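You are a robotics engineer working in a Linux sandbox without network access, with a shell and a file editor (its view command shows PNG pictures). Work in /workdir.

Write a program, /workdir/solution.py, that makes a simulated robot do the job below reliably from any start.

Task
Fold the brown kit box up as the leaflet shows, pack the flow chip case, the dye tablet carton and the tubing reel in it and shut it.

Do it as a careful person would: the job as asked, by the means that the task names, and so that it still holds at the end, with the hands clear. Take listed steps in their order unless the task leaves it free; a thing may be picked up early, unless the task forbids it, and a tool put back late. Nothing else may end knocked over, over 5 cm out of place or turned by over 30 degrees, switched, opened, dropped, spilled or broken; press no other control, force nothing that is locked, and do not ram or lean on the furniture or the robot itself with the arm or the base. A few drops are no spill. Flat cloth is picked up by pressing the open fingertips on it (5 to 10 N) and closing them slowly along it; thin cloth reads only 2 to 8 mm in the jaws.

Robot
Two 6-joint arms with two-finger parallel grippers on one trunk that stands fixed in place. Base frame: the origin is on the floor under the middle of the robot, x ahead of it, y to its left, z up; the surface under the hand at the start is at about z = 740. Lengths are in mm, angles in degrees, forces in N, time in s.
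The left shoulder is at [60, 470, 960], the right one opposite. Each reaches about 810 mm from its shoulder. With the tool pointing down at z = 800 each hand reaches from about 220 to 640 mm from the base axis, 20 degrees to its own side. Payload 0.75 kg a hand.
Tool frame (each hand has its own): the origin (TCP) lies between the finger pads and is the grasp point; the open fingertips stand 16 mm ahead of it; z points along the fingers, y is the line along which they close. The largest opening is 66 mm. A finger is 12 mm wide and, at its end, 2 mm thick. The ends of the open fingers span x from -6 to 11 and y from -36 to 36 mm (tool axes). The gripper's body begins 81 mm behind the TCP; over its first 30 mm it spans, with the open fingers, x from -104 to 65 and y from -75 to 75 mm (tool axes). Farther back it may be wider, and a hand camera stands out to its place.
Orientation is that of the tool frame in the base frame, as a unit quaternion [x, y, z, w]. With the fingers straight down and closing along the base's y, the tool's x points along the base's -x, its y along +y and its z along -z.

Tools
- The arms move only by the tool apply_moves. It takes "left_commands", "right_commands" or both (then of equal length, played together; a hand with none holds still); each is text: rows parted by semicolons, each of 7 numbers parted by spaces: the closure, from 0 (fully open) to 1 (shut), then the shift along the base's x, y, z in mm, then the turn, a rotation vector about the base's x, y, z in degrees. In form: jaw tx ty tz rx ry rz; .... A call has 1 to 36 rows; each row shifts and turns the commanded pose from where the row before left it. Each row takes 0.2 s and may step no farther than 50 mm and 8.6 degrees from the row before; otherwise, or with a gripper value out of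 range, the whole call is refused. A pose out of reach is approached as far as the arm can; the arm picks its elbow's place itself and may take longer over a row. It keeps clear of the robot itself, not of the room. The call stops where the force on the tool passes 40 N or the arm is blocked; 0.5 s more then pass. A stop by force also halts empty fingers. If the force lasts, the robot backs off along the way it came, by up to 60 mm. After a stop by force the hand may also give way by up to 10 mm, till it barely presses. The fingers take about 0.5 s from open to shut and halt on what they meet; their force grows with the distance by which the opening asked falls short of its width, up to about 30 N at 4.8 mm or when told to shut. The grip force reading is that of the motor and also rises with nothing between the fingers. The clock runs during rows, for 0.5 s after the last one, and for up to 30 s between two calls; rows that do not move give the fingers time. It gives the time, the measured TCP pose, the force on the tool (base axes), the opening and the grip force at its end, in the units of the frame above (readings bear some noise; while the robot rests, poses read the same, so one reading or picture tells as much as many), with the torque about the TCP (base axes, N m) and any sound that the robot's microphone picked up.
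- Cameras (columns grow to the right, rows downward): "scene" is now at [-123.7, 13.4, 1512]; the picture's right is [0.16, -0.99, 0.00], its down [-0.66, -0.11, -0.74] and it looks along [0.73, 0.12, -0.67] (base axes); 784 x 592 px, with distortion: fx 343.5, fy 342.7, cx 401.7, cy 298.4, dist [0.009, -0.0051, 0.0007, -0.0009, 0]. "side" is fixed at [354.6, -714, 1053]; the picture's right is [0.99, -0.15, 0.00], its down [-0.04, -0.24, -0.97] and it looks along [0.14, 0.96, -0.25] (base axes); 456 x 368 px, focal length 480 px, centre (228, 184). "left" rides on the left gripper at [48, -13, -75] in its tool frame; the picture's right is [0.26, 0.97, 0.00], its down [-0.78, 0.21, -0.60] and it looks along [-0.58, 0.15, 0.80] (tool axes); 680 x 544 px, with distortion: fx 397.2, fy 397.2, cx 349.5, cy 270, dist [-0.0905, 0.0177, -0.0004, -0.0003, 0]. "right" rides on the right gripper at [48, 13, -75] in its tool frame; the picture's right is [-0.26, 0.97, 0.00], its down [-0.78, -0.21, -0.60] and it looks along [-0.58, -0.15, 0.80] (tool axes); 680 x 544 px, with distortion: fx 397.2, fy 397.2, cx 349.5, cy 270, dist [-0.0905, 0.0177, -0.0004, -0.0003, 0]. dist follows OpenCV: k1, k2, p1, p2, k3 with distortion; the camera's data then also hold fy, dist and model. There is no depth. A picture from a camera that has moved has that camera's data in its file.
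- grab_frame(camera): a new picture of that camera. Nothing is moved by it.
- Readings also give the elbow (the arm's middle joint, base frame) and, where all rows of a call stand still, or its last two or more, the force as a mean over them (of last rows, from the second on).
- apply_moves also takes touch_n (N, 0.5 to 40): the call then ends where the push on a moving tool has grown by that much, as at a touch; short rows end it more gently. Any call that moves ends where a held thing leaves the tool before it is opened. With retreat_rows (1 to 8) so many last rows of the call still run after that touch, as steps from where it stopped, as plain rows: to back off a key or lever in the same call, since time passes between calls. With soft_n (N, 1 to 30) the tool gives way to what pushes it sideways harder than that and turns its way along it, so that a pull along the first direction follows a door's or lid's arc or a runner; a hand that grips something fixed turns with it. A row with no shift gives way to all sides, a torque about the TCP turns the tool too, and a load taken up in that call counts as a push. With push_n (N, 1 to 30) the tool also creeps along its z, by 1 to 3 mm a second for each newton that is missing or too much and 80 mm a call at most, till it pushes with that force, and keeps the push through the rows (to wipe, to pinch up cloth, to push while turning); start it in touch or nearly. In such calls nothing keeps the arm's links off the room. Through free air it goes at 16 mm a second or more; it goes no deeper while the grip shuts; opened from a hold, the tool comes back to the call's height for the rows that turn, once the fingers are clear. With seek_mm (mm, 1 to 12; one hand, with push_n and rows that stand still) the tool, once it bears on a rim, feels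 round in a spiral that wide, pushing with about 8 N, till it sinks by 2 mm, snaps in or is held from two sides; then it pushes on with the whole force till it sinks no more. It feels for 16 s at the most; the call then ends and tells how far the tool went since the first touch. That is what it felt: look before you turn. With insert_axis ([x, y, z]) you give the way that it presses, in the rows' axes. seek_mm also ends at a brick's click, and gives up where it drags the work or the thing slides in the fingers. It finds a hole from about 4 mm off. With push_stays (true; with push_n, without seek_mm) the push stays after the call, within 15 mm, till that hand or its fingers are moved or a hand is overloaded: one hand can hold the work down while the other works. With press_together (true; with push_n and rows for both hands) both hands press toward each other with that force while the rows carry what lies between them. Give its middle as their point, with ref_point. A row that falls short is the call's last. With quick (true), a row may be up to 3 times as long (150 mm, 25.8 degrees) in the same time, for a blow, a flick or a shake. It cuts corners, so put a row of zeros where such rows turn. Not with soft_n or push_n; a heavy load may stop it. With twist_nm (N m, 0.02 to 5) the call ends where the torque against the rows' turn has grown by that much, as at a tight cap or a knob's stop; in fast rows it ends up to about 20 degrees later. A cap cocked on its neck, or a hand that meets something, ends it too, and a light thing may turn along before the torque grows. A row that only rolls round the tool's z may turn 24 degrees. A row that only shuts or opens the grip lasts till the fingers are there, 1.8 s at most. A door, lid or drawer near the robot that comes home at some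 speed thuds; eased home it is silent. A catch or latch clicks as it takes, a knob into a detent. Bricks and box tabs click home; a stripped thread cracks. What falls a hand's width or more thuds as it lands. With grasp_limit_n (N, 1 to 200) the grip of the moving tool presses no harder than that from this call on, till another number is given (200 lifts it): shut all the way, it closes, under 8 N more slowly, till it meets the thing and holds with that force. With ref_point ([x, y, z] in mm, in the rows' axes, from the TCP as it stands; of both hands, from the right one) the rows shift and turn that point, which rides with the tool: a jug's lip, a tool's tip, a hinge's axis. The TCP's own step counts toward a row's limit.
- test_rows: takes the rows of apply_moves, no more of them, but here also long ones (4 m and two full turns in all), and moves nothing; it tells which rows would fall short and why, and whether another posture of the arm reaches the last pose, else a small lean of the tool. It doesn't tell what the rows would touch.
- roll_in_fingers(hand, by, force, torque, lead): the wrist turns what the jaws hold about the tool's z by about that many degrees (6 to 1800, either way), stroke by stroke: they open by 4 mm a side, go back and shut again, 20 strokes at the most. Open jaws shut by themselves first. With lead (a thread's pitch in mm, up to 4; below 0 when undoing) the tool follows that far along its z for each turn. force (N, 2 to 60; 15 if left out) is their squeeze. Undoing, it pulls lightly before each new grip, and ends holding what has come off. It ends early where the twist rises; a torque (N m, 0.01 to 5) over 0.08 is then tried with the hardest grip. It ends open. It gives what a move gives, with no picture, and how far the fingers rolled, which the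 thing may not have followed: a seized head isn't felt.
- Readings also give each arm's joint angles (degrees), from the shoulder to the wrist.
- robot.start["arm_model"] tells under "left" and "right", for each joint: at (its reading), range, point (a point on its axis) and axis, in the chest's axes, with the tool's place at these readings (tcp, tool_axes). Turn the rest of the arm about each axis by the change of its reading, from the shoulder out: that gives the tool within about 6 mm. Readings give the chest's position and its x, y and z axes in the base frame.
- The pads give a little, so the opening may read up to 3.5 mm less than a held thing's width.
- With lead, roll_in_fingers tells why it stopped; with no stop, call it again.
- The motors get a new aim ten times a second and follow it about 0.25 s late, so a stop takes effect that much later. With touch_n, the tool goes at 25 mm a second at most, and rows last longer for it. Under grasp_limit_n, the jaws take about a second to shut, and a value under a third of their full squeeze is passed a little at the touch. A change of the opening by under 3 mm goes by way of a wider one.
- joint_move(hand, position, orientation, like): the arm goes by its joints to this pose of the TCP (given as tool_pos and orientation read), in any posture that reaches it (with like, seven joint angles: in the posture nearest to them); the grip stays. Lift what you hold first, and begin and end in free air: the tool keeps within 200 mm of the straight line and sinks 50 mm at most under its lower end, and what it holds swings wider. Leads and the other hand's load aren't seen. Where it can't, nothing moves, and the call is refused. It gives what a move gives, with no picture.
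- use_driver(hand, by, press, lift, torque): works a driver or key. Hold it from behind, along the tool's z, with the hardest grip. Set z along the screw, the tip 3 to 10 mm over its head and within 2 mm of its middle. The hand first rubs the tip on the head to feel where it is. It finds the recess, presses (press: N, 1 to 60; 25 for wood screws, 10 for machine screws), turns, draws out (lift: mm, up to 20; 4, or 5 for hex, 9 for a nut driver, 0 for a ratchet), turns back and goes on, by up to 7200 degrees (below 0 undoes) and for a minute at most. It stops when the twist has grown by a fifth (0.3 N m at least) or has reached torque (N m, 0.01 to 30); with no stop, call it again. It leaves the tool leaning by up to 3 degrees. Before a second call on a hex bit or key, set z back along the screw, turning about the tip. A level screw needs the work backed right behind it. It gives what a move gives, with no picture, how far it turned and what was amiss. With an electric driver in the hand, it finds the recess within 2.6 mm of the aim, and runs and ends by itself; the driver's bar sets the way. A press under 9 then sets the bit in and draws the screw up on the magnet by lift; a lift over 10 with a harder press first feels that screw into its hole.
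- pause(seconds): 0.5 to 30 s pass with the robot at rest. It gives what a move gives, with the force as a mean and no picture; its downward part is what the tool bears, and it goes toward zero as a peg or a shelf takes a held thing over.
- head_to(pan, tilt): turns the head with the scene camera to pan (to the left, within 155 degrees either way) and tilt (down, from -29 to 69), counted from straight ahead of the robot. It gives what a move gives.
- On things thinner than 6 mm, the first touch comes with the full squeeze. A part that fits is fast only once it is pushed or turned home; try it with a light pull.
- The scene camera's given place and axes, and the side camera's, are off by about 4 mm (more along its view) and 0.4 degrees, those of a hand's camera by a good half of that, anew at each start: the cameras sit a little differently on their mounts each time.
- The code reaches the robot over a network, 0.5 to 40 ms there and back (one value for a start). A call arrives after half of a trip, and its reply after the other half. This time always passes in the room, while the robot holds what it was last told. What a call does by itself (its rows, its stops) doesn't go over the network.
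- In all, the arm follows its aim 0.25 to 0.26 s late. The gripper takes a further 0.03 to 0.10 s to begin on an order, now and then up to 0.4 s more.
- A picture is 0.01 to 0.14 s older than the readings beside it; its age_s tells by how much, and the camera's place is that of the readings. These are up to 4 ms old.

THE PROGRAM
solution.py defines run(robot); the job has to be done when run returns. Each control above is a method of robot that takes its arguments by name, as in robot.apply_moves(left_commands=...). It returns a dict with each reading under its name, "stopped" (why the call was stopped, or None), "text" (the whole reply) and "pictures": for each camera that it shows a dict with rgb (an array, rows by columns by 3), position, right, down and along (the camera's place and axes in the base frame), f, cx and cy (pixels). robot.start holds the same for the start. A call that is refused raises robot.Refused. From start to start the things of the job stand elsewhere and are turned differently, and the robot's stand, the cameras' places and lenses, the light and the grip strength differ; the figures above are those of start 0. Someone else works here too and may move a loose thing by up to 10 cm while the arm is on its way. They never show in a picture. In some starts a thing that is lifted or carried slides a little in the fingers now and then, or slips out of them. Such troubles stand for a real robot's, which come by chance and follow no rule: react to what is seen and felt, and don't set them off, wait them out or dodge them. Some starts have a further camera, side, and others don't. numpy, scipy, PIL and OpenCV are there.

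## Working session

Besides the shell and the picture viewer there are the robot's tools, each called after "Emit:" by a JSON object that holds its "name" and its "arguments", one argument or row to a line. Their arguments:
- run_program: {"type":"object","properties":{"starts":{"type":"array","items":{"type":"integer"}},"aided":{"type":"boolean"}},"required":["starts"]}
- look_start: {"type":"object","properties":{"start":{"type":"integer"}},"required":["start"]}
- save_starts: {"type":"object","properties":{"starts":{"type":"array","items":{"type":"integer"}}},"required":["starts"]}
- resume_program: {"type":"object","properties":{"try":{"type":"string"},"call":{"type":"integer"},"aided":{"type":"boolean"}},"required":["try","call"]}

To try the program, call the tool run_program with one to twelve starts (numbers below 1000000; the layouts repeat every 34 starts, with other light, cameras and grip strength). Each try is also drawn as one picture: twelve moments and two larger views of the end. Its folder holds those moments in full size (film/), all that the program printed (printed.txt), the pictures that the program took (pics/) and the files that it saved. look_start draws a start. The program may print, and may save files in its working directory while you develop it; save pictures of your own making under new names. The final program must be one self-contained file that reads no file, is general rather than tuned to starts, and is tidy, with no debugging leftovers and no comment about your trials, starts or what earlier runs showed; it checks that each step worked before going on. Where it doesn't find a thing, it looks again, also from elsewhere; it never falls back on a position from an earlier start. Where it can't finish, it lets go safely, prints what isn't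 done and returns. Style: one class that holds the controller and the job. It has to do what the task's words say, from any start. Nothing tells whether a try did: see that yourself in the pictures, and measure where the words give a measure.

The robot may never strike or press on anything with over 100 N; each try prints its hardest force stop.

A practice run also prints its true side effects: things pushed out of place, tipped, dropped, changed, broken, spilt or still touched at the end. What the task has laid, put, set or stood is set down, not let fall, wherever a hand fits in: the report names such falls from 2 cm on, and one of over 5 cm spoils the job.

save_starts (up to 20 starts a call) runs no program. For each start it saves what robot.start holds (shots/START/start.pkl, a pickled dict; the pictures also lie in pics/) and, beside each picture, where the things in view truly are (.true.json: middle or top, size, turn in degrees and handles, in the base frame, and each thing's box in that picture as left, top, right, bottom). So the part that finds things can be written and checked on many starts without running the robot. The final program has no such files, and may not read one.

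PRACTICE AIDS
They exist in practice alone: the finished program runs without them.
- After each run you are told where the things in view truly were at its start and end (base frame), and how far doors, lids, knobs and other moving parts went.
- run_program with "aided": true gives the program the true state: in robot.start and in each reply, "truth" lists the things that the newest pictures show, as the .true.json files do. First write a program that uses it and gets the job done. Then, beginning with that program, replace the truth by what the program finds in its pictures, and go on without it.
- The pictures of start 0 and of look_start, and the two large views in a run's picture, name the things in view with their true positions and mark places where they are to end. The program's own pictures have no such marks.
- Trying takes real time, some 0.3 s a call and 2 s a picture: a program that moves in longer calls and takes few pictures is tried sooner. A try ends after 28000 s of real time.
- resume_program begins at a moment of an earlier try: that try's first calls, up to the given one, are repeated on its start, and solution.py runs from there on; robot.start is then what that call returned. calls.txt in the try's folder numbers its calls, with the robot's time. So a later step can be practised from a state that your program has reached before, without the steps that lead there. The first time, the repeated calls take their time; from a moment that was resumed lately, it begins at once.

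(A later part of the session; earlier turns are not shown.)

```bash
cd /workdir && cat dev/kin.py dev/ctl.py
```

```text
import contextlib
import functools
import itertools
import math
import pickle
import re
import time
from collections import namedtuple

import cv2
import numpy as np
from scipy.optimize import least_squares
from scipy.spatial import KDTree
from scipy.spatial.transform import Rotation

HANDS = ("left", "right")
SIDE = {"left": 1.0, "right": -1.0}
OTHER = {"left": "right", "right": "left"}
EX, EY, EZ = np.eye(3)
SHOULDER = {"left": np.array([60.0, 470.0, 960.0]), "right": np.array([60.0, -470.0, 960.0])}
UPPER_ARM = np.array([59.55, 0.0, 300.0])
FOREARM, WRIST_TO_TCP = 300.0, 199.8
TIP = np.array([3.0, 0.0, 16.0])
TIP_WIDTH, TIP_THICKNESS = 9.5, 2.0
JOINT_AXES = (EZ, EY, EY, EZ, EY, EZ)
LINK_MASSES = ((1, (20, 0, 200), 0.8), (2, (0, 0, 110), 0.32), (3, (0, 0, -50), 0.41), (5, (0, 0, 83), 0.71))
OPENING = 66.0
DOWN = np.diag([-1.0, 1.0, -1.0])
JOINT_RANGE = np.array([[-170, -100, 20, -170, -100, -171], [170, 68, 170, 170, 123, 171]])
# How far each motor lags, in degrees: against its way, that per N m of load, per N m of weight, and at all times.
LEAD = np.array([[0.28, 0.1, 0.1, 0.08, 0.1, 0.25], [0, 0.105, 0.11, 0, 0, 0],
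                 [0, -0.16, -0.21, -1.0, -0.5, 0], [0.0] * 6])
LEAD_SPREAD = np.array([[0.1, 0.08, 0.08, 0.04, 0.04, 0.08], [1e-3, 0.025, 0.03, 1e-3, 1e-3, 1e-3],
                        [1e-3, 0.04, 0.06, 0.5, 0.5, 1e-3], [0.06, 0.15, 0.15, 0.06, 0.06, 0.06]])
STIFFNESS = np.array([1.7, 4.4, 3.6, 1.4, 1.4, 0.3])  # N m per degree
# Likely errors of the joints' readings, the arms' stands, the three cameras' mounts and the blank's place.
ERROR_SPREAD = np.array([3.0] * 12 + [3.0, 3.0, 0.7, 0.2, 0.2] * 2 + ([2.0] * 3 + [0.25] * 3) * 2
                        + [5.0] * 3 + [0.4] * 3 + [20.0, 20.0, 3.0, 5.0])

# A waypoint: the point between the fingers' ends, the tool's axes, the opening, the force to exert and the
# angles that the creases under the hand then have.
Way = namedtuple("Way", "p R opening force folds", defaults=(OPENING, np.zeros(3), {}))
# A working hand's path, the values that it was made from, and the path by which the other hand takes hold first.
Plan = namedtuple("Plan", "cost hand path values hold", defaults=(None,) * 4)
EASY, HARDEST = 0.9, 3.0
NOWHERE = np.zeros((0, 3))
LEANS = [(-48, 0, 48), (-48, 0, 48), (-100, 0, 100)]
# The hand from that point: how the fingers widen, their length, and the boxes of rail, bracket, camera and wrist.
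FLARE, FINGER = 0.4, 97.0
HAND = np.array([[(-33, -75, -130), (27, 75, -97)], [(-107, -25, -151), (-33, 25, -100)],
                 [(27, -36, -125), (74, 36, -78)], [(-38, -35, -250), (32, 35, -130)]], float)

TABLE_Z, CARD = 740.0, 3.0
CREASE = 160.0  # N mm that it takes to fold a long crease
SET = 0.57  # the share of a fold that stays when the card springs back
SIZES = {"flow chip case": np.array([84.0, 36, 18]), "dye tablet carton": np.array([66.0, 38, 19]),
         "tubing reel": np.array([50.0, 50, 19])}
HUES = {"flow chip case": 218, "dye tablet carton": 3, "tubing reel": 51}
OUTLINE = [(0, -182.9), (27, -182.9), (29, -185.9), (60, -185.9), (62, -182.9), (76, -182.9), (78.9, -134),
           (84, -132.7), (120.7, -132.7), (130.8, -112.5), (130.8, -73), (132.7, -73), (132.7, 73), (130.8, 73),
           (130.8, 112.6), (120.7, 132.8), (84, 132.8), (78.3, 134.2), (92.9, 140.6), (106.4, 156.1),
           (120.2, 181.8), (120.2, 248.5), (78.9, 264.8), (79, 270.5), (72.8, 270.7), (60.6, 314.7), (0, 314.7)]
OUTLINE = np.array(OUTLINE + [(-u, v) for u, v in OUTLINE[-2:0:-1]], float)
LEAFLET_WIDTH, LEAFLET_HEIGHT, LEAFLET_LEAN = 420.0, 297.0, 0.26
SLOTS = {"tubing reel": (41, -15), "flow chip case": (-23, 26), "dye tablet carton": (-28, -23)}
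WORK_ZONE = np.array([(-170, -235, 0), (170, -235, 0), (170, 300, 0), (110, 450, 0), (-110, 450, 0), (-170, 300, 0)])
CAMERAS = ("scene",) + HANDS
GAZES = [(0, 55), (25, 55), (-25, 55), (0, 40)]
CELL = 4.0
TOP_VIEW = np.stack(np.meshgrid(np.arange(100, 1000, CELL), np.arange(-700, 700, CELL), TABLE_Z, indexing="ij"), -1)[:, :, 0]

# A panel of the blank: its parent, a point of its crease, the way it extends from there and its corners, all flat.
Panel = namedtuple("Panel", "parent crease outward corners")
PANELS = {
    "base": Panel(None, (0, 0), (0, 1), [(-81.5, -76.5), (81.5, -76.5), (81.5, 76.5), (-81.5, 76.5)]),
    "front": Panel("base", (0, -76.5), (0, -1), [(83, -76.5), (-83, -76.5), (-83, -127.6), (83, -127.6)]),
    "top": Panel("front", (0, -127.6), (0, -1), [(79, -127.6), (-79, -127.6), (-79, -134.4), (79, -134.4)]),
    "inner": Panel("top", (0, -134.4), (0, -1), [(79, -134.4), (-79, -134.4), (-76, -182.9), (76, -182.9)]),
    "back": Panel("base", (0, 76.5), (0, 1), [(-83, 76.5), (83, 76.5), (83, 127.6), (-83, 127.6)]),
    "lid": Panel("back", (0, 127.6), (0, 1), [(-78, 127.6), (78, 127.6), (78, 270.5), (-78, 270.5)]),
    "flap": Panel("lid", (0, 270.5), (0, 1), [(-72.8, 270.5), (72.8, 270.5), (60.6, 314.7), (-60.6, 314.7)]),
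}
PANELS.update({
    name + mark: Panel(parent.format(mark), (s * crease[0], crease[1]), (s * outward[0], outward[1]),
                       [(s * u, v) for u, v in corners[::s]])
    for name, parent, crease, outward, corners in (
        ("side", "base", (81.5, 0), (1, 0), [(81.5, 73), (81.5, -73), (132.7, -73), (132.7, 73)]),
        ("fear", "side{}", (107, -73.2), (0, -1),
         [(130.8, -73.2), (84, -73.2), (84, -132.7), (120.7, -132.7), (130.8, -112.5)]),
        ("bear", "side{}", (107, 73.2), (0, 1),
         [(84, 73.2), (130.8, 73.2), (130.8, 112.5), (120.7, 132.7), (84, 132.7)]),
        ("wing", "lid", (77.1, 200), (1, 0),
         [(77.1, 265.5), (77.1, 133.7), (92.9, 140.6), (106.4, 156.1), (120.2, 181.8), (120.2, 248.5)]))
    for s, mark in ((1, "+"), (-1, "-"))})


# The creases that move when one of them is folded.
CHAINS = {"front": ("front", "inner", "top"), **dict.fromkeys(("back", "lid", "flap"), ("back", "lid", "flap"))}
FRONT_DONE = dict.fromkeys(("side+", "side-", "fear+", "fear-", "front", "top", "inner"), 90.0)


def unit(v):
    v = np.asarray(v, float)
    return v / math.sqrt(v @ v)


def turn(axis, degrees):
    return cv2.Rodrigues(unit(axis) * math.radians(degrees))[0]


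def pose(R=np.eye(3), p=(0, 0, 0)):
    T = np.eye(4)
    T[:3, :3], T[:3, 3] = R, p
    return T


def inverse(T):
    return pose(T[:3, :3].T, -T[:3, :3].T @ T[:3, 3])


def carry(T, points):
    return np.asarray(points, float) @ T[:3, :3].T + T[:3, 3]


def rotvec(R):
    return Rotation.from_matrix(R).as_rotvec(degrees=True)


def from_rotvec(v):
    return cv2.Rodrigues(np.radians(np.asarray(v, float)))[0]


def arm_frames(hand, q):
    """Frames of the six joints and of the TCP at the joint angles q."""
    frames, T = [], pose(p=SHOULDER[hand])
    for axis, offset, angle in zip(JOINT_AXES, (0 * EZ, 0 * EZ, UPPER_ARM, FOREARM * EZ, 0 * EZ, 0 * EZ), q):
        T = T @ pose(turn(axis, angle), offset)
        frames.append(T)
    return frames + [T @ pose(p=WRIST_TO_TCP * EZ)]


def arm_angles(hand, T, like=(0, 0, 0, 0, 90, 0)):
    """Joint angles that put the TCP at T, in the posture nearest to like; None beyond the reach."""
    w = T[:3, 3] - WRIST_TO_TCP * T[:3, 2] - SHOULDER[hand]
    upper, far = np.linalg.norm(UPPER_ARM), np.linalg.norm(w)
    c = (far ** 2 - upper ** 2 - FOREARM ** 2) / (2 * upper * FOREARM)
    if abs(c) > 1:
        return None
    bend, crook = math.acos(c), math.atan2(UPPER_ARM[0], UPPER_ARM[2])
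    lean = math.atan2(math.hypot(w[0], w[1]), w[2]) - math.atan2(FOREARM * math.sin(bend), upper + FOREARM * c)
    q = np.degrees([math.atan2(w[1], w[0]), lean - crook, bend + crook])
    M = (turn(EZ, q[0]) @ turn(EY, q[1] + q[2])).T @ T[:3, :3]
    wrist = np.degrees([math.atan2(M[1, 2], M[0, 2]), math.acos(np.clip(M[2, 2], -1, 1)),
                        math.atan2(M[2, 1], -M[2, 0])])
    flipped = wrap(wrist * [1, -1, 1] + [180, 0, 180])
    return np.concatenate([q, min(wrist, flipped, key=lambda a: np.abs(a[:2] - like[3:5]) @ [1, 2])])


def joint_torques(q, force=np.zeros(3)):
    """The torques, in N m, that the arm's weight and that a force at the fingers' ends put on the joints."""
    frames = np.array(arm_frames("left", q))
    axes = np.einsum("nij,nj->ni", frames[:6, :3, :3], JOINT_AXES)

    def of(link, point, load):
        return np.cross(axes, carry(frames[link], point) - frames[:6, :3, 3]) @ load * (np.arange(6) <= link) / 1000

    return sum(of(link, centre, -9.81 * mass * EZ) for link, centre, mass in LINK_MASSES), of(6, TIP, force)


def wrap(degrees):
    return (np.asarray(degrees, float) + 180) % 360 - 180


def facing(along, closing):
    """Tool axes with the fingers pointing along and closing along the other of two unit vectors at a right angle."""
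    (a, b, c), (d, e, f) = closing, along
    return np.array([(b * f - c * e, a, d), (c * d - a * f, b, e), (a * e - b * d, c, f)])


def project(cam, points):
    """Pixels of points in a camera's picture."""
    P = carry(inverse(cam["T"]), points)
    depth = np.maximum(P[..., 2], 1e-3)
    x, y = np.clip(P[..., 0] / depth, -1.6, 1.6), np.clip(P[..., 1] / depth, -1.6, 1.6)
    k1, k2, p1, p2, _ = cam["dist"]
    r = x * x + y * y
    g = 1 + k1 * r + k2 * r * r
    u = x * g + 2 * p1 * x * y + p2 * (r + 2 * x * x)
    v = y * g + p1 * (r + 2 * y * y) + 2 * p2 * x * y
    return np.stack([cam["f"] * u + cam["cx"], cam["fy"] * v + cam["cy"]], -1)


def on_level(cam, pixels, z):
    """Where the rays through these pixels meet the level plane at the height z."""
    K = np.array([[cam["f"], 0, cam["cx"]], [0, cam["fy"], cam["cy"]], [0, 0, 1]])
    xy = cv2.undistortPoints(np.asarray(pixels, float).reshape(-1, 1, 2), K, cam["dist"]).reshape(-1, 2)
    rays = np.column_stack([xy, np.ones(len(xy))]) @ cam["T"][:3, :3].T
    return cam["T"][:3, 3] + rays * ((z - cam["T"][2, 3]) / rays[:, 2:])


def nudged(T, x):
    """T shifted by x[:3] and turned by x[3:], both in its own axes."""
    return T @ pose(from_rotvec(x[3:6]), x[:3])


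def difference(A, B):
    """The nudge that takes A to B."""
    D = inverse(A) @ B
    return np.concatenate([D[:3, 3], rotvec(D[:3, :3])])


def panel_frame(name, angles):
    """The frame that takes the flat blank's points on this panel to where they are in the folded box.

    The base lies on the table, or the lid does if the angles say that the box is tipped."""
    panel = PANELS[name]
    if panel.parent is None:
        return inverse(panel_frame("lid", {**angles, "tipped": 0})) if angles.get("tipped") else np.eye(4)
    return panel_frame(panel.parent, angles) @ creased(name, angles.get(name, 0.0))


@functools.lru_cache(4000)
def creased(name, angle):
    panel = PANELS[name]
    pivot, R = np.array([*panel.crease, CARD / 2]), turn([panel.outward[1], -panel.outward[0], 0], angle)
    return pose(R, pivot - R @ pivot)


def hinge_frame(name, angles):
    """A frame on a panel's crease: x is where the unfolded panel points, y lies along the crease, z is the way it folds."""
    panel = PANELS[name]
    x = np.array([*panel.outward, 0.0])
    return panel_frame(panel.parent, angles) @ pose(np.column_stack([x, np.cross(EZ, x), EZ]), [*panel.crease, CARD / 2])


def spoke(angle):
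    """The direction, in a hinge's frame, of a panel folded by this angle."""
    return np.array([math.cos(math.radians(angle)), 0.0, math.sin(math.radians(angle))])


def steps(first, last, most):
    """From first to last in equal steps of at most this size."""
    return np.linspace(first, last, max(math.ceil(np.abs(np.subtract(last, first)).max() / most), 1) + 1)


def rim(corners, spacing):
    """Points round a polygon."""
    corners = np.asarray(corners, float)
    return np.vstack([steps(a, b, spacing)[1:] for a, b in zip(corners, np.roll(corners, -1, 0))])


def shell(low, high, spacing):
    """Points on the faces of a box."""
    grid = np.stack(np.meshgrid(*[steps(a, b, spacing) for a, b in zip(low, high)]), -1).reshape(-1, 3)
    return grid[(np.isclose(grid, low) | np.isclose(grid, high)).any(1)]


RIMS = {name: rim([(*corner, CARD / 2) for corner in panel.corners], 7) for name, panel in PANELS.items()}
SLABS = np.array([[(*panel.corners[k % len(panel.corners)], z, 1) for k in range(6) for z in (0, CARD)] for panel in PANELS.values()])
CUT_EDGES = np.array([(k, *(a + b) / 2, 1, *b, 1) for k, (name, points) in enumerate(RIMS.items())
                      for a, b in zip(points, np.roll(points, -1, 0))
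                      if all(abs(((a + b)[:2] / 2 - panel.crease) @ panel.outward) > 1.5
                             for other, panel in PANELS.items() if name in (other, panel.parent))])
MAP_ORIGIN = 192.5
PANEL_MAPS = np.array([cv2.fillPoly(np.zeros((512, 512), np.uint8), [np.int32(np.add(panel.corners, MAP_ORIGIN))], 1)
                       for panel in PANELS.values()])
PLATE = shell((110, -560, 770), (180, 560, 843), 25)
HAND_SHELL = np.vstack([shell(low, high, 40) for low, high in HAND])


def finger_corners(way, depths):
    """The corners of both fingers at these distances from their ends."""
    return np.array([(sx * min(TIP_WIDTH / 2 + FLARE * d, 30), sy * (way.opening / 2 + TIP_THICKNESS + FLARE * d), -d)
                     for d in depths for sx in (-1, 1) for sy in (-1, 1)]) @ way.R.T + way.p


def hand_points(way):
    return np.vstack([HAND_SHELL @ way.R.T + way.p, finger_corners(way, (0, 25, 50, 75))])


def clearance(way, points):
    """About how far the fingers and the rest of the hand are from the nearest of these points."""
    P = (points - way.p) @ way.R
    P = P[np.abs(P + [15, 0, 115]).max(1) < 170]
    x, y, d = np.abs(P[:, 0]), np.abs(P[:, 1]) - way.opening / 2, -P[:, 2]
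    wide = (np.maximum(y - TIP_THICKNESS, x - TIP_WIDTH / 2) - FLARE * d) / math.hypot(1, FLARE)
    fingers = np.maximum.reduce([wide, -y, x - 30, -d, d - FINGER])
    beyond = np.maximum(HAND[:, :1] - P, P - HAND[:, 1:])
    body = np.linalg.norm(np.maximum(beyond, 0), axis=2) + np.minimum(beyond.max(2), 0)
    return fingers.min(initial=99), body.min(initial=99)


def short(value, wanted):
    """A penalty that is 0 from the wanted margin on, and 1 where none is left."""
    return np.sum(np.maximum(1 - np.divide(value, wanted), 0) ** 2)


def between(a, b, t):
    return Way(a.p + t * (b.p - a.p), from_rotvec(t * rotvec(b.R @ a.R.T)) @ a.R,
               a.opening + t * (b.opening - a.opening), a.force + t * (b.force - a.force))


def drawn(way, by, opening):
    """The waypoint drawn back along the fingers."""
    return Way(way.p - by * way.R[:, 2], way.R, opening, folds=way.folds)


def raised(way, by):
    return shifted(way, by * EZ)


@functools.lru_cache(600)
def folded_rims(angles, folds):
    """Points on the edges of the panels named in folds and on those of the others, in the box's axes."""
    folds = dict(folds)
    rims = {name: carry(panel_frame(name, {**dict(angles), **folds}), RIMS[name]) for name in PANELS}
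    return tuple(np.vstack([np.zeros((0, 3))] + [rims[name] for name in PANELS if (name in folds) == touched])
                 for touched in (True, False))


def jaws(H, point, face, lean, flip, opening, finger=0, force=(0, 0, 0), folds=None):
    """A waypoint in a hinge's frame, with the fingers' faces parallel to a panel that is folded by the angle face.

    The hand leans along the crease. At point ends the finger behind the fold (-1), the one ahead (1) or their middle."""
    up, ahead, tipped = spoke(face), spoke(face + 90), spoke(lean)
    R = facing(-tipped[0] * up - tipped[2] * EY, flip * ahead)
    p = point - finger * ahead * opening / 2 + up * abs(tipped[2]) * TIP_WIDTH / 2
    return Way(carry(H, p), H[:3, :3] @ R, opening, H[:3, :3] @ force, folds or {})


def lowest(way):
    """The height at which the fingers end."""
    return finger_corners(way, [0])[:, 2].min()


def placed(T, path):
    """A path that is given in the frame T, in the base frame."""
    return [way._replace(p=carry(T, way.p), R=T[:3, :3] @ way.R, force=T[:3, :3] @ way.force) for way in path]


def shifted(way, by):
    return Way(way.p + by, way.R, way.opening, folds=way.folds)


def flat(x, y, z, yaw):
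    return pose(turn(EZ, yaw), (x, y, z))


def heading(T):
    return math.degrees(math.atan2(T[1, 0], T[0, 0]))


def slack(path):
    return [way._replace(force=np.zeros(3)) for way in path]


def leaning(flip, lean_x, lean_y, twist):
    """Tool axes that point down but for a lean about the base's x and y."""
    return from_rotvec([lean_x, lean_y, 0]) @ turn(EZ, twist + 90 * flip) @ DOWN


def climb(score, x, moves, rounds):
    """The nearby values with the best score, found by these moves, which are halved from round to round."""
    x, best = np.array(x, float), score(x)
    for k in range(rounds):
        for _ in range(6):
            before = best
            for step in np.vstack([moves, -moves]) / 2 ** k:
                while (value := score(x + step)) > best:
                    x, best = x + step, value
            if best == before:
                break
    return x, best


def best_place(likeness, outline, yaws):
    """The frame in which a flat shape covers the most likeness in a top view, and the mean that it covers."""
    found = []
    for yaw in yaws:
        corners = outline @ turn(EZ, yaw)[:2, :2].T / CELL + 85
        stencil = cv2.fillPoly(np.zeros((171, 171), np.float32), [np.int32(16 * corners[:, ::-1])], 1, shift=4)
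        cover = cv2.filter2D(likeness.astype(np.float32), -1, stencil / stencil.sum(), borderType=cv2.BORDER_CONSTANT)
        found.append((flat(*TOP_VIEW.reshape(-1, 3)[cover.argmax()], yaw), cover.max()))
    return max(found, key=lambda place: place[1])


def within(polygon, points):
    """How far inside a polygon on the table these points are; less than 0 outside it."""
    corners = np.ascontiguousarray(polygon[:, :2], np.float32)
    return np.array([cv2.pointPolygonTest(corners, (float(x), float(y)), True) for x, y, *_ in points])


def footprint(box):
    return carry(box, np.pad(OUTLINE, ((0, 0), (0, 1))))


def corners_of(name):
    """The corners of a thing that is to be packed, from its middle."""
    half = SIZES[name] / 2
    plan = [spoke(a)[::2] for a in range(0, 360, 20)] if half[0] == half[1] else [(1, 1), (1, -1), (-1, -1), (-1, 1)]
    return np.array([(x, y, z) for x, y in plan for z in (-1, 1)]) * half


class KitPacker:
    """Controller of the two arms, and the job."""

    def __init__(self, robot):
        self.robot = robot
        self.reply = robot.start
        self.offset = {h: np.zeros(6) for h in HANDS}
        self.stand = {h: np.eye(4) for h in HANDS}
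        self.mount = {h: np.zeros(6) for h in HANDS + ("scene",)}
        self.lead = {h: LEAD.copy() for h in HANDS}
        self.lags = {h: [] for h in HANDS}
        self.command, self.aim, self.posture, self.way, self.trim = {}, {}, {}, {}, {}
        for hand in HANDS:
            self.take_over(hand, self.reply[hand + "_opening"])
        self.box, self.angles = np.eye(4), dict.fromkeys(PANELS, 0.0)
        self.things, self.packed, self.table, self.leaflet = {}, set(), NOWHERE, NOWHERE
        self.rng, self.clicks, self.grey = np.random.default_rng(0), 0, {}

    def call(self, control, **arguments):
        try:
            return getattr(self.robot, control)(**arguments)
        except self.robot.Refused as refusal:
            raise RuntimeError(f"{control} was refused: {refusal}") from None

    # ------------------------------------------------------------------ arms

    def read_pose(self, hand):
        return pose(Rotation.from_quat(self.reply[hand + "_orientation"]).as_matrix(), self.reply[hand + "_tool_pos"])

    def read_angles(self, hand):
        s = -SIDE[hand]
        told = np.delete(self.reply[hand + "_joint angles"], 2) * [s, 1, 1, s, 1, s]
        finer = arm_angles(hand, self.read_pose(hand), told)
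        return finer if finer is not None and np.abs(finer - told).max() < 2 else told

    def tip(self, hand, q=None):
        """The calibrated frame midway between the ends of the fingers."""
        q = self.read_angles(hand) if q is None else q
        return self.stand[hand] @ arm_frames(hand, q + self.offset[hand])[-1] @ pose(p=TIP)

    def take_over(self, hand, opening):
        """Go on from where the hand is."""
        T = self.tip(hand)
        self.command[hand], self.posture[hand] = self.read_pose(hand), self.read_angles(hand)
        self.aim[hand] = Way(T[:3, 3], T[:3, :3], opening)
        self.way[hand], self.trim[hand] = np.zeros(6), np.zeros(6)

    def solve(self, hand, way, like=None):
        """Motor angles for a waypoint, or None."""
        like = (0, 0, 0, 0, 90, 0) if like is None else like + self.offset[hand]
        q = arm_angles(hand, inverse(self.stand[hand]) @ pose(way.R, way.p - way.R @ TIP), like)
        if q is None:
            return None
        q = q - self.offset[hand]
        return q if np.all(q > JOINT_RANGE[0]) and np.all(q < JOINT_RANGE[1]) else None

    def rows(self, paths, pace):
        """Cut the hands' paths into rows of at most pace mm that are played together."""
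        rows = {h: [] for h in paths}
        for k in range(max(map(len, paths.values()))):
            ends, count = {}, 1
            for hand, path in paths.items():
                whole = [self.aim[hand]] + list(path)
                ends[hand] = a, b = [whole[min(i, len(path))] for i in (k, k + 1)]
                count = max(count, np.linalg.norm(b.p - a.p) / pace, abs(b.opening - a.opening) / (1.5 * pace),
                            np.linalg.norm(rotvec(b.R @ a.R.T)) / min(7.0, 1 + pace / 2),
                            np.linalg.norm(b.force - a.force) / 6)
            for hand in paths:
                rows[hand] += [between(*ends[hand], t) for t in steps(0, 1, 1.001 / count)[1:]]
        return rows

    def plan(self, paths, pace=30):
        """The commanded poses for these paths, or None if the arms cannot follow them.

        Each motor is aimed beyond its goal by what friction, the arm's weight and the force asked take up."""
        plans = {}
        for hand, rows in self.rows(paths, pace).items():
            q, sense, plans[hand] = self.posture[hand], self.way[hand], []
            for way in rows:
                goal = self.solve(hand, way, q)
                if goal is None or np.abs(goal - q).max() > 25:
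                    return None
                goal = goal + self.trim[hand]
                q, sense = goal, np.clip(sense + (goal - q) / 0.05, -1, 1)
                weight, push = joint_torques(q, way.force)
                causes = [0.85 * sense, 0.85 * sense * np.abs(weight - push), weight, np.ones(6)]
                lead = (self.lead[hand] * causes).sum(0) + push / STIFFNESS
                plans[hand].append((arm_frames(hand, q + lead)[-1], way, q, sense))
        return plans

    def spell(self, hand, plan):
        """The text of a plan's rows, which count as commanded from now on."""
        lines = []
        for T, self.aim[hand], self.posture[hand], self.way[hand] in plan:
            before = self.command[hand]
            shift, spin = T[:3, 3] - before[:3, 3], rotvec(T[:3, :3] @ before[:3, :3].T)
            shift *= 49.9 / max(np.linalg.norm(shift), 49.9)
            spin *= 8.5 / max(np.linalg.norm(spin), 8.5)
            row = np.round([1 - np.clip(self.aim[hand].opening / OPENING, 0, 1), *shift, *spin], 3)
            lines.append(" ".join(f"{v:.3f}" for v in row))
            self.command[hand] = pose(from_rotvec(row[4:]) @ before[:3, :3], before[:3, 3] + row[1:4])
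        return "; ".join(lines)

    def move(self, paths, pace=30, **options):
        """Lead the hands through their waypoints. Card that slides out between the fingers does not end the move."""
        plans = self.plan(paths, pace)
        if plans is None:
            raise RuntimeError(f"no reach to {[np.round(path[-1].p).tolist() for path in paths.values()]}")
        while any(plans.values()):
            self.reply = self.call("apply_moves", **{h + "_commands": self.spell(h, plans[h][:36]) for h in plans}, **options)
            self.clicks += self.reply.get("heard", "").count("click")
            done, stopped = 36, self.reply["stopped"] or "out of reach" * ("out of reach" in self.reply["text"])
            if "held thing" in stopped:
                self.note('stop', stopped[:30])
                for hand in HANDS:
                    self.anchor(hand)
                count = max(map(len, plans.values()))
                done = min(int((re.findall(r"row (\d+)", stopped) or [36])[0]), count - 1)
                plans = {h: plans.get(h) or self.plan({h: [self.aim[h]]})[h] * count for h in HANDS}
            elif stopped:
                for hand in HANDS:
                    self.take_over(hand, self.aim[hand].opening)
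                raise RuntimeError("a move ended early: " + stopped)
            plans = {h: plan[done:] for h, plan in plans.items()}

    def learn_lag(self, hand):
        """Refit the lead to what the motors, at rest in free air, have lagged behind their commands."""
        q, before = self.read_angles(hand), self.lead[hand].copy()
        weight = joint_torques(q)[0]
        causes = [self.way[hand], self.way[hand] * np.abs(weight), weight, np.ones(6)]
        self.lags[hand].append(causes + [arm_angles(hand, self.command[hand], q) - q])
        seen = np.array(self.lags[hand][-40:])
        for i in range(6):
            A, prior = seen[:, :4, i], np.diag((0.2 / LEAD_SPREAD[:, i]) ** 2)
            self.lead[hand][:, i] = np.linalg.solve(A.T @ A + prior, A.T @ seen[:, 4, i] + prior @ LEAD[:, i])
        self.lead[hand][:2] = np.maximum(self.lead[hand][:2], 0)
        change = ((before - self.lead[hand]) * causes).sum(0)
        self.trim[hand], self.posture[hand] = self.trim[hand] + change, self.posture[hand] + change

    def miss(self, hand):
        return self.tip(hand)[:3, 3] - self.aim[hand].p

    def correct(self, hand, gain, most):
        """Trim the later commands, by so many degrees at most, against what the motors now lack."""
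        lack = self.solve(hand, self.aim[hand], self.posture[hand]) - self.read_angles(hand)
        self.trim[hand] = np.clip(self.trim[hand] + gain * lack, -most, most)

    def reach(self, hand, path, near=1.0):
        """Move through free air, slow down and come to rest this near to the goal."""
        self.trim[hand] = np.zeros(6)
        rows = [self.aim[hand]] + self.rows({hand: path}, 40)[hand]
        self.move({hand: rows[1:-1] + [between(*rows[-2:], t) for t in (0.5, 0.8, 0.95, 1)]}, 45)
        self.learn_lag(hand)
        for _ in range(3):
            if np.linalg.norm(self.miss(hand)) > near:
                self.correct(hand, 0.8, 1.5)
                self.move({hand: rows[-1:]})

    def follow(self, hand, path, pace, most=0.8):
        """Go from waypoint to waypoint, making up for what the card holds the hand back."""
        for way in path:
            self.move({hand: [way]}, pace)
            self.correct(hand, 0.5, most)

    @staticmethod
    def park_pose(hand):
        """Out of the way, with the hand's camera looking at the middle of the table."""
        return Way(np.array([340.0, SIDE[hand] * 350, 980]), turn(EZ, -105 * SIDE[hand]) @ DOWN)

    def anchor(self, hand, q=None):
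        """Command the arm to these joint angles, or to those that it has, so that later rows count from a known pose."""
        q = self.read_angles(hand) if q is None else q
        T, s = arm_frames(hand, q + self.lead[hand][2] * joint_torques(q)[0] + self.lead[hand][3])[-1], -SIDE[hand]
        self.reply = self.call("joint_move", hand=hand, like=np.insert(q * [s, 1, 1, s, 1, s], 2, 0).tolist(),
                               position=T[:3, 3].tolist(), orientation=Rotation.from_matrix(T[:3, :3]).as_quat().tolist())
        self.command[hand], self.way[hand] = T, np.zeros(6)
```

```bash
cd /workdir && cat dev/main.py dev/dbg.py e23.py e24.py build.py n.sh ed.py
```

```text
    # ------------------------------------------------------------------ moving things

    def sliding(self, hold, source, goal):
        """A task: take this hold of what lies in the frame source, slide it into the frame goal and let go."""
        way_there, T = difference(source, goal)[[0, 1, 2, 5]], inverse(self.box) @ source
        frames = [T @ flat(*part * way_there) @ inverse(T) for part in steps(0, 1, 0.25)]

        def make(*values):
            path = hold[0](*values)
            back = [way._replace(folds=None) for way in path[::-1]]
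            return path + [placed(T, back)[0] for T in frames[1:-1]] + placed(frames[-1], back)
        return make, hold[1]

    def fingering(self, name, source):
        """A task: press both fingertips on top of a thing."""
        length, width, height = SIZES[name]

        def make(flip, lean, twist):
            way = Way(np.zeros(3), turn(EZ, twist + 90 * flip) @ turn(EY, lean) @ DOWN, length - 26)
            way = raised(way, height / 2 - lowest(way))
            return placed(inverse(self.box) @ source, [raised(way, 12), way, way._replace(force=-4 * EZ)])
        return make, [(-45, 0, 45), (-100, 0, 100) if length == width else (-15, 0, 15)]

    def slide(self, plan):
        self.note('slide', plan.hand, plan.cost, np.round(plan.values) if plan.hand else '')
        if plan.cost > HARDEST:
            raise RuntimeError("the hands cannot slide it")
        paths = {hand: placed(self.box, path) for hand, path in ((plan.hand, plan.path), (OTHER[plan.hand], plan.hold)) if path}
        for hand, path in paths.items():
            self.travel(hand, path[0], 3)
        self.confirm_box()
        self.move(paths, 6)
        self.park(*paths)

    def slide_box(self, goal):
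        """Slide the box by its front wall, or till that is locked with a hand pressed on either end."""
        if self.angles["front"] > 80:
            self.slide(self.choose(HANDS, *self.sliding(self.front_grip(), self.box, goal)))
        else:
            ends = (-170, -150, -40) if self.angles["front"] < 8 else (-45, -35, -10), (85, 105, 115)
            holds = [self.sliding(self.pressing("base", (-60, 0, 60), vs, 5), self.box, goal) for vs in ends]
            self.slide(self.team(self.roles()[:1], *holds))
        self.box = goal
        self.observe()

    def carrying(self, name, source, goal):
        """A task: take a thing across its width and set it down at the goal, turned any way, or else in its place in the box."""
        length, width, height = SIZES[name]
        source, disc, boxed = inverse(self.box) @ source, length == width, goal is None
        goal = flat(*SLOTS[name], CARD + height / 2, 0) if boxed else inverse(self.box) @ goal

        def make(flip, lean, twist, spin):
            grip = Way(np.zeros(3), turn(EZ, twist * disc + 90 + 90 * flip) @ turn(EY, lean) @ DOWN, min(width + 22, OPENING))
            grip = raised(grip, (1.5 if disc else 4) - height / 2 - lowest(grip))
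            take, = placed(source, [grip])
            give, = placed(goal @ flat(0, 0, 0, 180 * round(spin / 180) if boxed and not disc else spin), [drawn(grip, 0, width + 8)])
            return [take, raised(take, 25), raised(give, 65 if boxed else 25), give]
        return make, [(-40, 0, 40), (-100, 0, 100), (-180, 0, 180)]

    def find_things(self, pictures):
        """Note where these pictures show the things, and which of them lie in the box, clear of the lid's wings and flap."""
        for name in SIZES:
            _, found = max((self.find_thing(cam, name) for cam in pictures), key=lambda seen: seen[0])
            if found is not None:
                inside = np.abs(carry(inverse(self.box) @ found, corners_of(name))[:, :2] - (0, 7)).max(0) < (76, 70)
                self.things[name], self.packed = found, self.packed | {name} if inside.all() else self.packed - {name}
            elif name not in self.packed:
                self.things.pop(name, None)

    def observe(self, *names):
        """Look at the box and the things with all cameras, turning the head if need be. True if one has been moved."""
        before = {"box": self.box, **{name: T for name, T in self.things.items() if name not in self.packed}}
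        for pan, tilt in GAZES[::-1]:
            pictures = [self.look(camera) for camera in CAMERAS]
            if self.track(pictures, *names) or any(self.track(pictures, *CHAINS[name]) for name in ("back", "front")):
                if len(self.packed) < len(SIZES):
                    self.find_things(pictures)
                now = {**before, "box": self.box, **self.things}
                return any(np.linalg.norm((now[name] - T)[:3, 3]) > 30 for name, T in before.items())
            self.reply = self.call("head_to", pan=pan, tilt=tilt)
        raise RuntimeError("the box is not to be seen")

    def search(self, name):
        """Look for a thing from above the different parts of the table."""
        for y, hand in itertools.product((100, 300, 500), HANDS):
            if name not in self.things:
                R = turn(EY, -25) @ turn(EZ, 180 - 30 * SIDE[hand]) @ DOWN
                with contextlib.suppress(RuntimeError):
                    self.travel(hand, Way(np.array([400.0, SIDE[hand] * y, 1010]), R), 50)
                    self.find_things([self.look(hand), self.look("scene")])
                self.park(hand)
        if name not in self.things:
            raise RuntimeError(f"the {name} is not to be seen")

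    def move_thing(self, name, goal=None):
        """Pick a thing up after a close look at it and set it down at the goal. One that lies too far off is slid nearer."""
        source, (length, width, height) = self.things.pop(name), SIZES[name]
        if self.choose(HANDS, *self.carrying(name, source, source)).cost > 1:
            return self.slide(self.choose(HANDS, *self.sliding(self.fingering(name, source), source, self.free_spot(source, []))))
        plan = self.arrange(lambda: self.choose(HANDS, *self.carrying(name, source, goal), tries=600))
        hand = plan.hand
        self.travel(hand, self.backed(hand, self.viewpoint(hand, source[:3, 3], self.box[:3, :3] @ plan.path[0].R, 150), 35, 0), 8)
        _, seen = self.find_thing(self.look(hand), name)
        if seen is None or np.linalg.norm((seen - source)[:3, 3]) > 40:
            raise RuntimeError(f"the {name} is not where it was")
        seen = seen @ flat(0, 0, 0, 180 * round((heading(source) - heading(seen)) / 180))
        self.note('seen', difference(source, seen)[[0, 1, 5]], _)
        take, lifted, over, give = placed(self.box, self.carrying(name, seen, goal)[0](*plan.values))
        self.reach(hand, [lifted])
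        self.move({hand: [take]}, 6)
        if self.miss(hand)[2] > 7:
            raise RuntimeError(f"the fingers have come down on the {name}")
        take, lifted, over, held = (drawn(way, 0, 0.0) for way in (take, lifted, over, give))
        self.move({hand: [take] * 6}, 45, grasp_limit_n=15)
        self.check_grip(hand, name)
        self.move({hand: [lifted]}, 8)
        self.check_grip(hand, name)
        self.travel(hand, over, 1.5, length)
        self.check_grip(hand, name)
        self.follow(hand, [raised(held, 22), raised(held, -1)], 7)
        self.move({hand: [give] * 3 + [drawn(give, over.p[2] - give.p[2], give.opening)]}, 8, grasp_limit_n=200)

    def check_grip(self, hand, name):
        if self.reply[hand + "_opening"] < 10:
            raise RuntimeError(f"the {name} is not in the fingers")

    def free_spot(self, source, zones):
        """The nearest place within easy reach that is clear of these zones, the blank, the leaflet and the things."""
        spots = TOP_VIEW[55:115:3, 35:-35:3].reshape(-1, 3)
        apart = np.linalg.norm(spots[:, None, :2] - self.room_points()[::3, :2], axis=2).min(1)
        room = np.min([apart - 105, within(self.table, spots) - 70]
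                      + [-within(zone, spots) - 45 for zone in zones + [footprint(self.box)]], 0)
        x, y, _ = spots[np.argmin(np.linalg.norm(spots - source[:3, 3], axis=1) - 20 * np.minimum(room, 0))]
        return flat(x, y, source[2, 3], heading(source))

    # ------------------------------------------------------------------ the job

    def withdraw(self):
        """Let go of whatever is held and draw both hands back along their fingers."""
        for hand in HANDS:
            way = self.aim[hand]
            if np.linalg.norm(way.p - self.park_pose(hand).p) > 5:
                way = drawn(way, 0, min(max(way.opening, self.reply[hand + "_opening"] + 12), OPENING))
                with contextlib.suppress(RuntimeError):
                    self.move({hand: [way, way, self.backed(hand, way, 5, 45)]}, 8, grasp_limit_n=200)

    def attempt(self, action, *arguments):
        """Do something, let go if it goes wrong, and take the hands out of the way."""
        self.note('DO', action.__name__, *[a for a in arguments if np.isscalar(a)])
        try:
            action(*arguments)
        except RuntimeError as setback:
            print("Setback:", setback)
            self.note('SETBACK', setback)
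            self.withdraw()
        self.angles["tipped"] = 0
        self.park(*HANDS)

    def fold(self, name, least, action, *arguments, peak=None):
        """Fold a panel, again and farther if need be, till it is seen to rest at this angle at least."""
        more = 0
        for _ in range(5):
            if self.angles[name] >= least - more / 2:
                return
            self.attempt(action, *arguments, *[peak + more] if peak else [])
            if self.observe(*CHAINS.get(name, [name])) and self.angles["back"] < 80:
                self.make_room()
            more += 4 * (self.angles[name] > least - 12)
        if self.angles[name] < least - more / 2:
            raise RuntimeError(f"the {name} panel does not stay folded")

    def station(self):
        """Where the blank is best folded: lying across, between the hands, on the table and clear of the leaflet."""
        side = -np.sign(self.box[1, 1])

        def fault(at):
            box = flat(at[0], side * at[1], self.box[2, 3], 90 + 90 * side + at[2])
            gap = -within(footprint(box), self.leaflet[self.leaflet[:, 2] < TABLE_Z + 5]).max(initial=-999)
            edge = within(self.table, carry(box, [(0, -180, 0), (0, 315, 0)])).min()
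            hindering = within(carry(box, WORK_ZONE), [T[:3, 3] for T in self.things.values()]) > -25
            return (np.sum(((np.array(at) - (392, 60, 0)) / (25, 20, 8)) ** 2) + 0.4 * hindering.sum()
                    + 10 * short(gap, 90) + 100 * short(gap, 25) + 100 * short(edge, 125)), box

        return min(map(fault, itertools.product(range(300, 460, 5), range(30, 91, 10), range(-16, 17, 4))), key=lambda f: f[0])[1]

    def survey(self):
        """Find the blank, the table and the leaflet and calibrate the arms, turning the head if need be."""
        for hand in sorted(HANDS, key=lambda hand: -SIDE[hand] * self.aim[hand].p[1]):
            self.aim[hand] = self.park_pose(hand)
            self.posture[hand] = self.solve(hand, self.aim[hand])
            self.anchor(hand, self.posture[hand])
        for pan, tilt in GAZES[:1] + GAZES:
            self.reply = self.call("head_to", pan=pan, tilt=tilt)
            scene = self.look("scene")
            if self.find_blank(scene):
                self.find_room(scene)
                if self.calibrate(scene):
                    return self.observe()
        raise RuntimeError("the box is not to be seen")

    def make_room(self):
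        """Put the things out of the way and slide the blank to its station."""
        goal = self.station()
        self.note('station', goal[:2, 3], heading(goal))
        slides = 0
        for _ in range(10):
            swept = np.float32(np.vstack([footprint(self.box), footprint(goal)])[:, :2])
            zones = [carry(goal, WORK_ZONE), cv2.convexHull(swept)[:, 0]]
            hindering = [name for name, T in self.things.items()
                         if name not in self.packed and max(within(zone, [T[:3, 3]]) for zone in zones) > -25]
            if hindering:
                source = self.things.pop(hindering[0])
                spot, self.things[hindering[0]] = self.free_spot(source, zones), source
                self.attempt(self.move_thing, hindering[0], spot)
            elif np.abs(difference(goal, self.box) / (7, 12, 9, 9, 9, 3)).max() > 1 + slides / 3:
                slides += 1
                self.attempt(self.slide_box, goal)
            else:
                return
            self.observe()

    def fold_tray(self):
        for name in self.near_and_far("side")[::-1]:
            if self.angles[name] < 18:
                self.fold("lid", 13, self.cock_lid, peak=70)
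                self.fold(name, 18, self.start_side, name)
            self.fold(name, 79, self.fold_side, name, peak=146)
        for name in ("fear+", "fear-"):
            self.fold(name, 78, self.fold_ear, name, peak=150)
        self.fold("front", 28, self.raise_front)
        self.fold("front", 89, self.roll_over)
        for name in ("bear+", "bear-"):
            self.fold(name, 88, self.fold_ear, name, peak=161)

    def fold_lid(self):
        if max(self.angles["wing+"], self.angles["wing-"]) < 25:
            self.fold("back", 30, self.raise_back)
        for name in self.near_and_far("wing"):
            ranges = np.sort(PANELS[name].outward[0] * np.array([(26, 30, 33), (45, 75, 95)]))
            self.fold(name, 28, self.lead_panel, name, 24, ranges, *[{"back": 28, "lid": 24, name: a} for a in (90, 50)])
        self.fold("flap", 36, self.lead_panel, "flap", 20, [(-20, 0, 20), (-40, 0, 40)],
                  {"back": 5, "lid": 0, "flap": 90}, {"back": 5, "lid": 5, "flap": 50})
        for name in ("wing+", "wing-"):
            self.fold(name, 87, self.fold_on_lid, name, peak=153)
        self.fold("flap", 60, self.fold_on_lid, "flap", peak=114)
        self.fold("back", 30, self.raise_back)

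    def pack(self):
        for _ in range(12):
            left = [name for name in SLOTS if name not in self.packed]
            if not left:
                return
            self.search(left[0])
            self.attempt(self.move_thing, left[0])
            self.observe()
        raise RuntimeError("not all things are in the box")

    def do_job(self):
        stages = {"finding the box": self.survey, "making room": self.make_room, "folding the walls": self.fold_tray,
                  "folding the lid": self.fold_lid, "packing": self.pack, "shutting": lambda: self.fold("lid", 86, self.shut)}
        for done, stage in enumerate(stages.values()):
            try:
                stage()
            except RuntimeError as reason:
                self.withdraw()
                with contextlib.suppress(RuntimeError):
                    self.park(*HANDS)
                return print(f"Not done: {', '.join(list(stages)[done:])} ({reason}).")
        print("The box is folded, packed and shut.")


np.set_printoptions(precision=2, suppress=True, linewidth=200)
SHORT = {'right side':'side+','left side':'side-','right front ear':'fear+','left front ear':'fear-','right back ear':'bear+','left back ear':'bear-','front wall':'front','wall top':'top','inner wall':'inner','back wall':'back','lid':'lid','lid flap':'flap','right lid wing':'wing+','left lid wing':'wing-'}
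def truth_angles(T):
    A = {SHORT[k[14:]]: t['now'] for k, t in T.items() if k[14:] in SHORT}
    for k, t in T.items():
        n = SHORT.get(k[14:], '')
        if 'ear' in n and 'side' + n[-1] not in A and 'brown kit box' in T:
            a = np.array(t['axis']) @ turn(EZ, T['brown kit box']['yaw']); s = 1 if n[-1] == '+' else -1
            a = a * s * (1 if n[0] == 'b' else -1); A['side' + n[-1]] = math.degrees(math.atan2(math.hypot(a[1], a[2]), s * a[0]))
    if 'back' not in A and 'brown kit box lid' in T and T['brown kit box']['tilt'] < 2: A['back'] = math.degrees(math.asin(min(1, (T['brown kit box lid']['pivot'][2] - 741.5) / 51.1)))
    return A
class Spy:
    def __init__(self, robot):
        self.r = robot; self.start = robot.start; self.n = 0; self.log = []; self.truth = {}; self.npic = 0
        self.eat(robot.start)
    def eat(self, r):
        self.fresh = [t['name'] for t in r.get('truth', [])]
        for t in r.get('truth', []): self.truth[t['name']] = t
    def __getattr__(self, k):
        def f(**kw):
            self.n += 1
            r = getattr(self.r, k)(**kw); self.eat(r)
            self.log.append((k, kw, {a: b for a, b in r.items() if a != 'pictures'}))
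            for l in r['text'].splitlines():
                if 'sound' in l or 'heard' in l or 'microphone' in l: OUT.write('[%d] %s\n' % (self.n, l))
            return r
        return f
OUT = open('notes.txt', 'w')
class Dev(KitPacker):
    def __init__(self, robot):
        super().__init__(Spy(robot)); self.robot.Refused = robot.Refused; self.shots = []
    def note(self, *a):
        OUT.write('[%d] ' % self.robot.n + ' '.join('%.2f' % x if isinstance(x, float) else str(x) for x in a) + '\n'); OUT.flush()
    def true_box(self):
        b = self.robot.truth['brown kit box']; return pose(turn(EZ, b['yaw']), [*b['centre'][:2], TABLE_Z])
    def true_angles(self):
        return truth_angles({k: self.robot.truth[k] for k in self.robot.fresh})
    def tell(self, tag, hand=None):
        s = ''
        if 'brown kit box' in self.robot.truth:
            b = self.robot.truth['brown kit box']
            s = 'box %d %d %d y%d t%d ' % (*b['centre'], b['yaw'], b['tilt']) + ' '.join('%s=%.1f' % kv for kv in sorted(self.true_angles().items()) if abs(kv[1]) > .25)
        if hand:
            s += ' | tip %s err %s F %s' % (carry(inverse(self.box), self.tip(hand)[:3, 3]).round(1), ((self.tip(hand)[:3, 3] - self.aim[hand][0]) @ self.box[:3, :3]).round(1), (np.array(self.reply[hand + '_force']) @ self.box[:3, :3]).round(1))
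        self.note(tag, s)
    def say(self, tag, hand=None, cam='scene'):
        if self.robot.truth: self.look(cam); self.report(tag, hand, self.true_angles())
    def report(self, tag, hand, now):
        last = self.__dict__.setdefault('said', {})
        b = self.robot.truth['brown kit box']; now['box'] = np.array([*b['centre'], b['yaw'], b['tilt']])
        now.update({k[:3]: np.array([*t['centre'], t['yaw'], t['tilt']]) for k, t in self.robot.truth.items() if k in SIZES})
        s = ' '.join('%s=%s' % (k, np.round(v).astype(int)) for k, v in sorted(now.items()) if np.abs(wrap(v - last.get(k, 0))).max() > 2.4)
        last.update({k: v for k, v in now.items() if np.abs(wrap(v - last.get(k, 0))).max() > 2.4})
        if hand: s += ' | err %s F %s o %.0f' % (((self.tip(hand)[:3, 3] - self.aim[hand][0]) @ self.box[:3, :3]).round().astype(int), (np.array(self.reply[hand + '_force']) @ self.box[:3, :3]).round().astype(int), self.reply[hand + '_opening'])
        self.note(tag, s)
    def cheat(self, seen):
        got = truth_angles(seen); self.angles.update(got)
        A, B = [], []
        for k, t in seen.items():
            if k[14:] in SHORT and 'wing' not in k:
                A.append(hinge_frame(SHORT[k[14:]], self.angles)[:3, 3]); B.append(t['pivot'])
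        T = self.true_box()
        x = least_squares(lambda x: (carry(nudged(T, [x[0], x[1], 0, 0, 0, x[2]]), A) - B)[:, :2].ravel(), np.zeros(3)).x
        T = nudged(T, [x[0], x[1], 0, 0, 0, x[2]])
        if 'bias' not in self.__dict__: self.bias = self.box @ inverse(T)
        self.box = self.bias @ T
    def track(self, pictures, *names):
        seen = {}
        for s in self.shots[-len(pictures):]: seen.update(s['truth']); s['track'] = (tuple(c['name'] for c in pictures), names)
        ok = super().track(pictures, *names)
        if not ok or self.score < .8: self.note('TRACK', ok, self.score)
        if 'brown kit box' in seen and self.things:
            box, angles = self.box, dict(self.angles); self.cheat(seen); e = difference(self.box, box)[[0, 1, 5]]; A = truth_angles(seen)
            bad = {k: round(angles[k] - v) for k, v in A.items() if abs(angles[k] - v) > (15 if k in ('top', 'inner') else 7)}
            if len(pictures) == 3: self.report('=>', None, A)
            if np.abs(e).max() > 3 or bad and len(pictures) == 3: self.note('ERR', e.round(), *['%s%+d' % kv for kv in bad.items()])
            self.box, self.angles = box, angles
        elif len(pictures) == 3:
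            last = self.__dict__.setdefault('said2', {}); now = dict(self.angles, box=np.array([*self.box[:2, 3], heading(self.box)]))
            new = {k: v for k, v in now.items() if np.abs(v - last.get(k, 0)).max() > 3.5}; last.update(new)
            self.note('~>', *['%s=%s' % (k, np.round(v).astype(int)) for k, v in new.items()])
        return ok
    def observe(self, *names):
        r = super().observe(*names); self.mark(str(self.robot.n)); r and self.note('MOVED'); len(self.things) < 3 and self.note('things', list(self.things)); return r
    def why(self, hand, path, other):
        out = {}
        for loc in path:
            way, = placed(self.box, [loc]); q = self.solve(hand, way); t, o = self.card_points(way.folds)
            if q is None: return 'no reach'
            for k, v in dict(q=short([*(JOINT_RANGE[1] - q), *(q - JOINT_RANGE[0]), q[4] - 12], 18), table=short((HAND_SHELL @ way.R[2]).min() + way.p[2] - TABLE_Z - 5, 25), room=short(clearance(way, self.room_points()), (12, 30)), hand=short(np.subtract(clearance(way, other), 12), 35), card=short(np.add(clearance(loc, o), (2, 0)), (6, 20)), own=short(np.add(clearance(loc, t), (7, 0)), (5, 15))).items(): out[k] = max(out.get(k, 0), v)
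        return ' '.join('%s %.1f' % kv for kv in out.items() if kv[1] > .15)
    def state(self):
        s = {k: v for k, v in self.__dict__.items() if k not in ('robot', 'shots', 'reply')}
        s['aim'] = {h: tuple(w) for h, w in self.aim.items()}
        return pickle.loads(pickle.dumps(s))
    def look(self, name):
        cam = super().look(name)
        self.shots.append(dict({k: v for k, v in cam.items() if not (isinstance(v, np.ndarray) and v.size > 100)}, n=self.robot.n, state=self.state(), reply={k: v for k, v in self.reply.items() if k != 'pictures'}, truth={k: self.robot.truth[k] for k in self.robot.fresh}))
        return cam
    def move(self, paths, *a, **k):
        super().move(paths, *a, **k)
        self.robot.log[-1][2]['ctl'] = {h: (self.command[h], self.way[h], self.posture[h] - self.trim[h], self.aim[h].force) for h in paths}
    def mark(self, tag):
        pickle.dump(self.state(), open('state_%s.pkl' % tag, 'wb')); tag.isdigit() or self.note('MARK ' + tag, 't', self.reply.get('time_s'))
    def restore(self, blob, n):
        self.__dict__.update(pickle.loads(blob)); self.robot.n = n
        self.aim = {h: Way(*w) for h, w in self.aim.items()}
        if self.lead['left'].shape != LEAD.shape: self.lead = {h: LEAD.copy() for h in HANDS}; self.lags = {h: [] for h in HANDS}
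    def finish(self):
        pickle.dump((self.shots, self.robot.log), open('log.pkl', 'wb'))
def run(robot):
    d = Dev(robot)
    try:
        if RESUME: d.restore(*RESUME)
        experiment(d)
    except Exception as e:
        import traceback; d.note('EXC', repr(e)[:150], [(f.name, f.lineno) for f in traceback.extract_tb(e.__traceback__)][:1:-1][:4]); print('EXCEPTION')
    d.finish()
tn=lambda a: math.tan(math.radians(a)); sn=lambda a: math.sin(math.radians(a)); cs=lambda a: math.cos(math.radians(a))
def experiment(d):
    if not RESUME:
        d.survey(); d.note('cal', d.residual); d.make_room()
    d.fold_tray(); d.fold_lid(); d.pack()
    d.fold('lid', 86, d.shut); d.note('END', d.reply.get('time_s'))
def experiment(d):
    d.attempt(d.roll_over); d.observe(*CHAINS['front'])
    if d.clicks: d.fold_tray(); d.fold_lid(); d.pack(); d.attempt(d.shut); d.observe(*CHAINS['lid'])
import sys,re,os
# build.py experiment.py [rundir tag]
src=''.join(open('dev/'+f).read() for f in ('kin.py','ctl.py','vis.py','plan.py','job.py','main.py','dbg.py') if os.path.exists('dev/'+f))+open(sys.argv[1]).read()
if len(sys.argv)>2:
    n=int(sys.argv[3]) if sys.argv[3].isdigit() else int(re.findall(r'\[(\d+)\] MARK %s '%re.escape(sys.argv[3]),open(f'runs/{sys.argv[2]}/notes.txt').read())[-1])
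    src+='\nRESUME=(%r,%d)\n'%(open(f'runs/{sys.argv[2]}/state_{sys.argv[3]}.pkl','rb').read(),n); print('call',n)
else: src+='\nRESUME=None\n'
open('solution.py','w').write(src); compile(src,'s','exec')
#!/bin/bash
# compact notes of a run: n.sh run [first call] [last call]
python3 - "$@" <<'P'
import sys,re,glob
f=sorted(glob.glob('runs/%s/notes.txt'%(sys.argv[1].replace('_','_start') if len(sys.argv)>1 else '*')))[-1]; a,b=(list(map(int,sys.argv[2:]))+[0,9999][len(sys.argv[2:]):])
o=''
for l in open(f):
    m=re.match(r'\[(\d+)\] (.*)',l)
    if not m or not a<=int(m[1])<=b: continue
    t=re.sub(r'\s+',' ',m[2]).replace('[ ','[').replace('. ',' ').replace('.]',']').replace(' | err ',' e').replace(' F [',' F[')
    o+='\n%s %s:'%(m[1],t[3:30]) if t.startswith('DO') else ' '+t[:170 if 'SETBACK' not in t else 45]+';'
print(o)
P
def sub(f,a,b,n=1):
    f='/workdir/dev/'+f+'.py'; s=open(f).read(); assert a in s,(f,a); open(f,'w').write(s.replace(a,b) if n==0 else s.replace(a,b,n))
def put(f,name,text,after=None):
    """replace (or add) the method or function of this name"""
    import re
    f='/workdir/dev/'+f+'.py'; s=open(f).read()
    def span(name):
        m=re.search(r'^( *)(@[\w.()]+\n *)?def %s\('%name,s,re.M)
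        if not m: return None
        e=re.search(r'\n+(?= {0,%d}\S)'%len(m.group(1)),s[m.end():])
        return m.start(),(m.end()+e.start() if e else len(s.rstrip('\n')))
    sp=span(name); text=text.strip('\n'); gap='\n\n' if text.startswith(' ') else '\n\n\n'
    if sp and not text: s=s[:sp[0]]+s[sp[1]:].lstrip('\n')
    elif sp: s=s[:sp[0]]+text+s[sp[1]:]
    elif after: e=span(after)[1]; s=s[:e]+gap+text+s[e:]
    else: s=s.rstrip('\n')+gap+text+'\n'
    open(f,'w').write(s)
```

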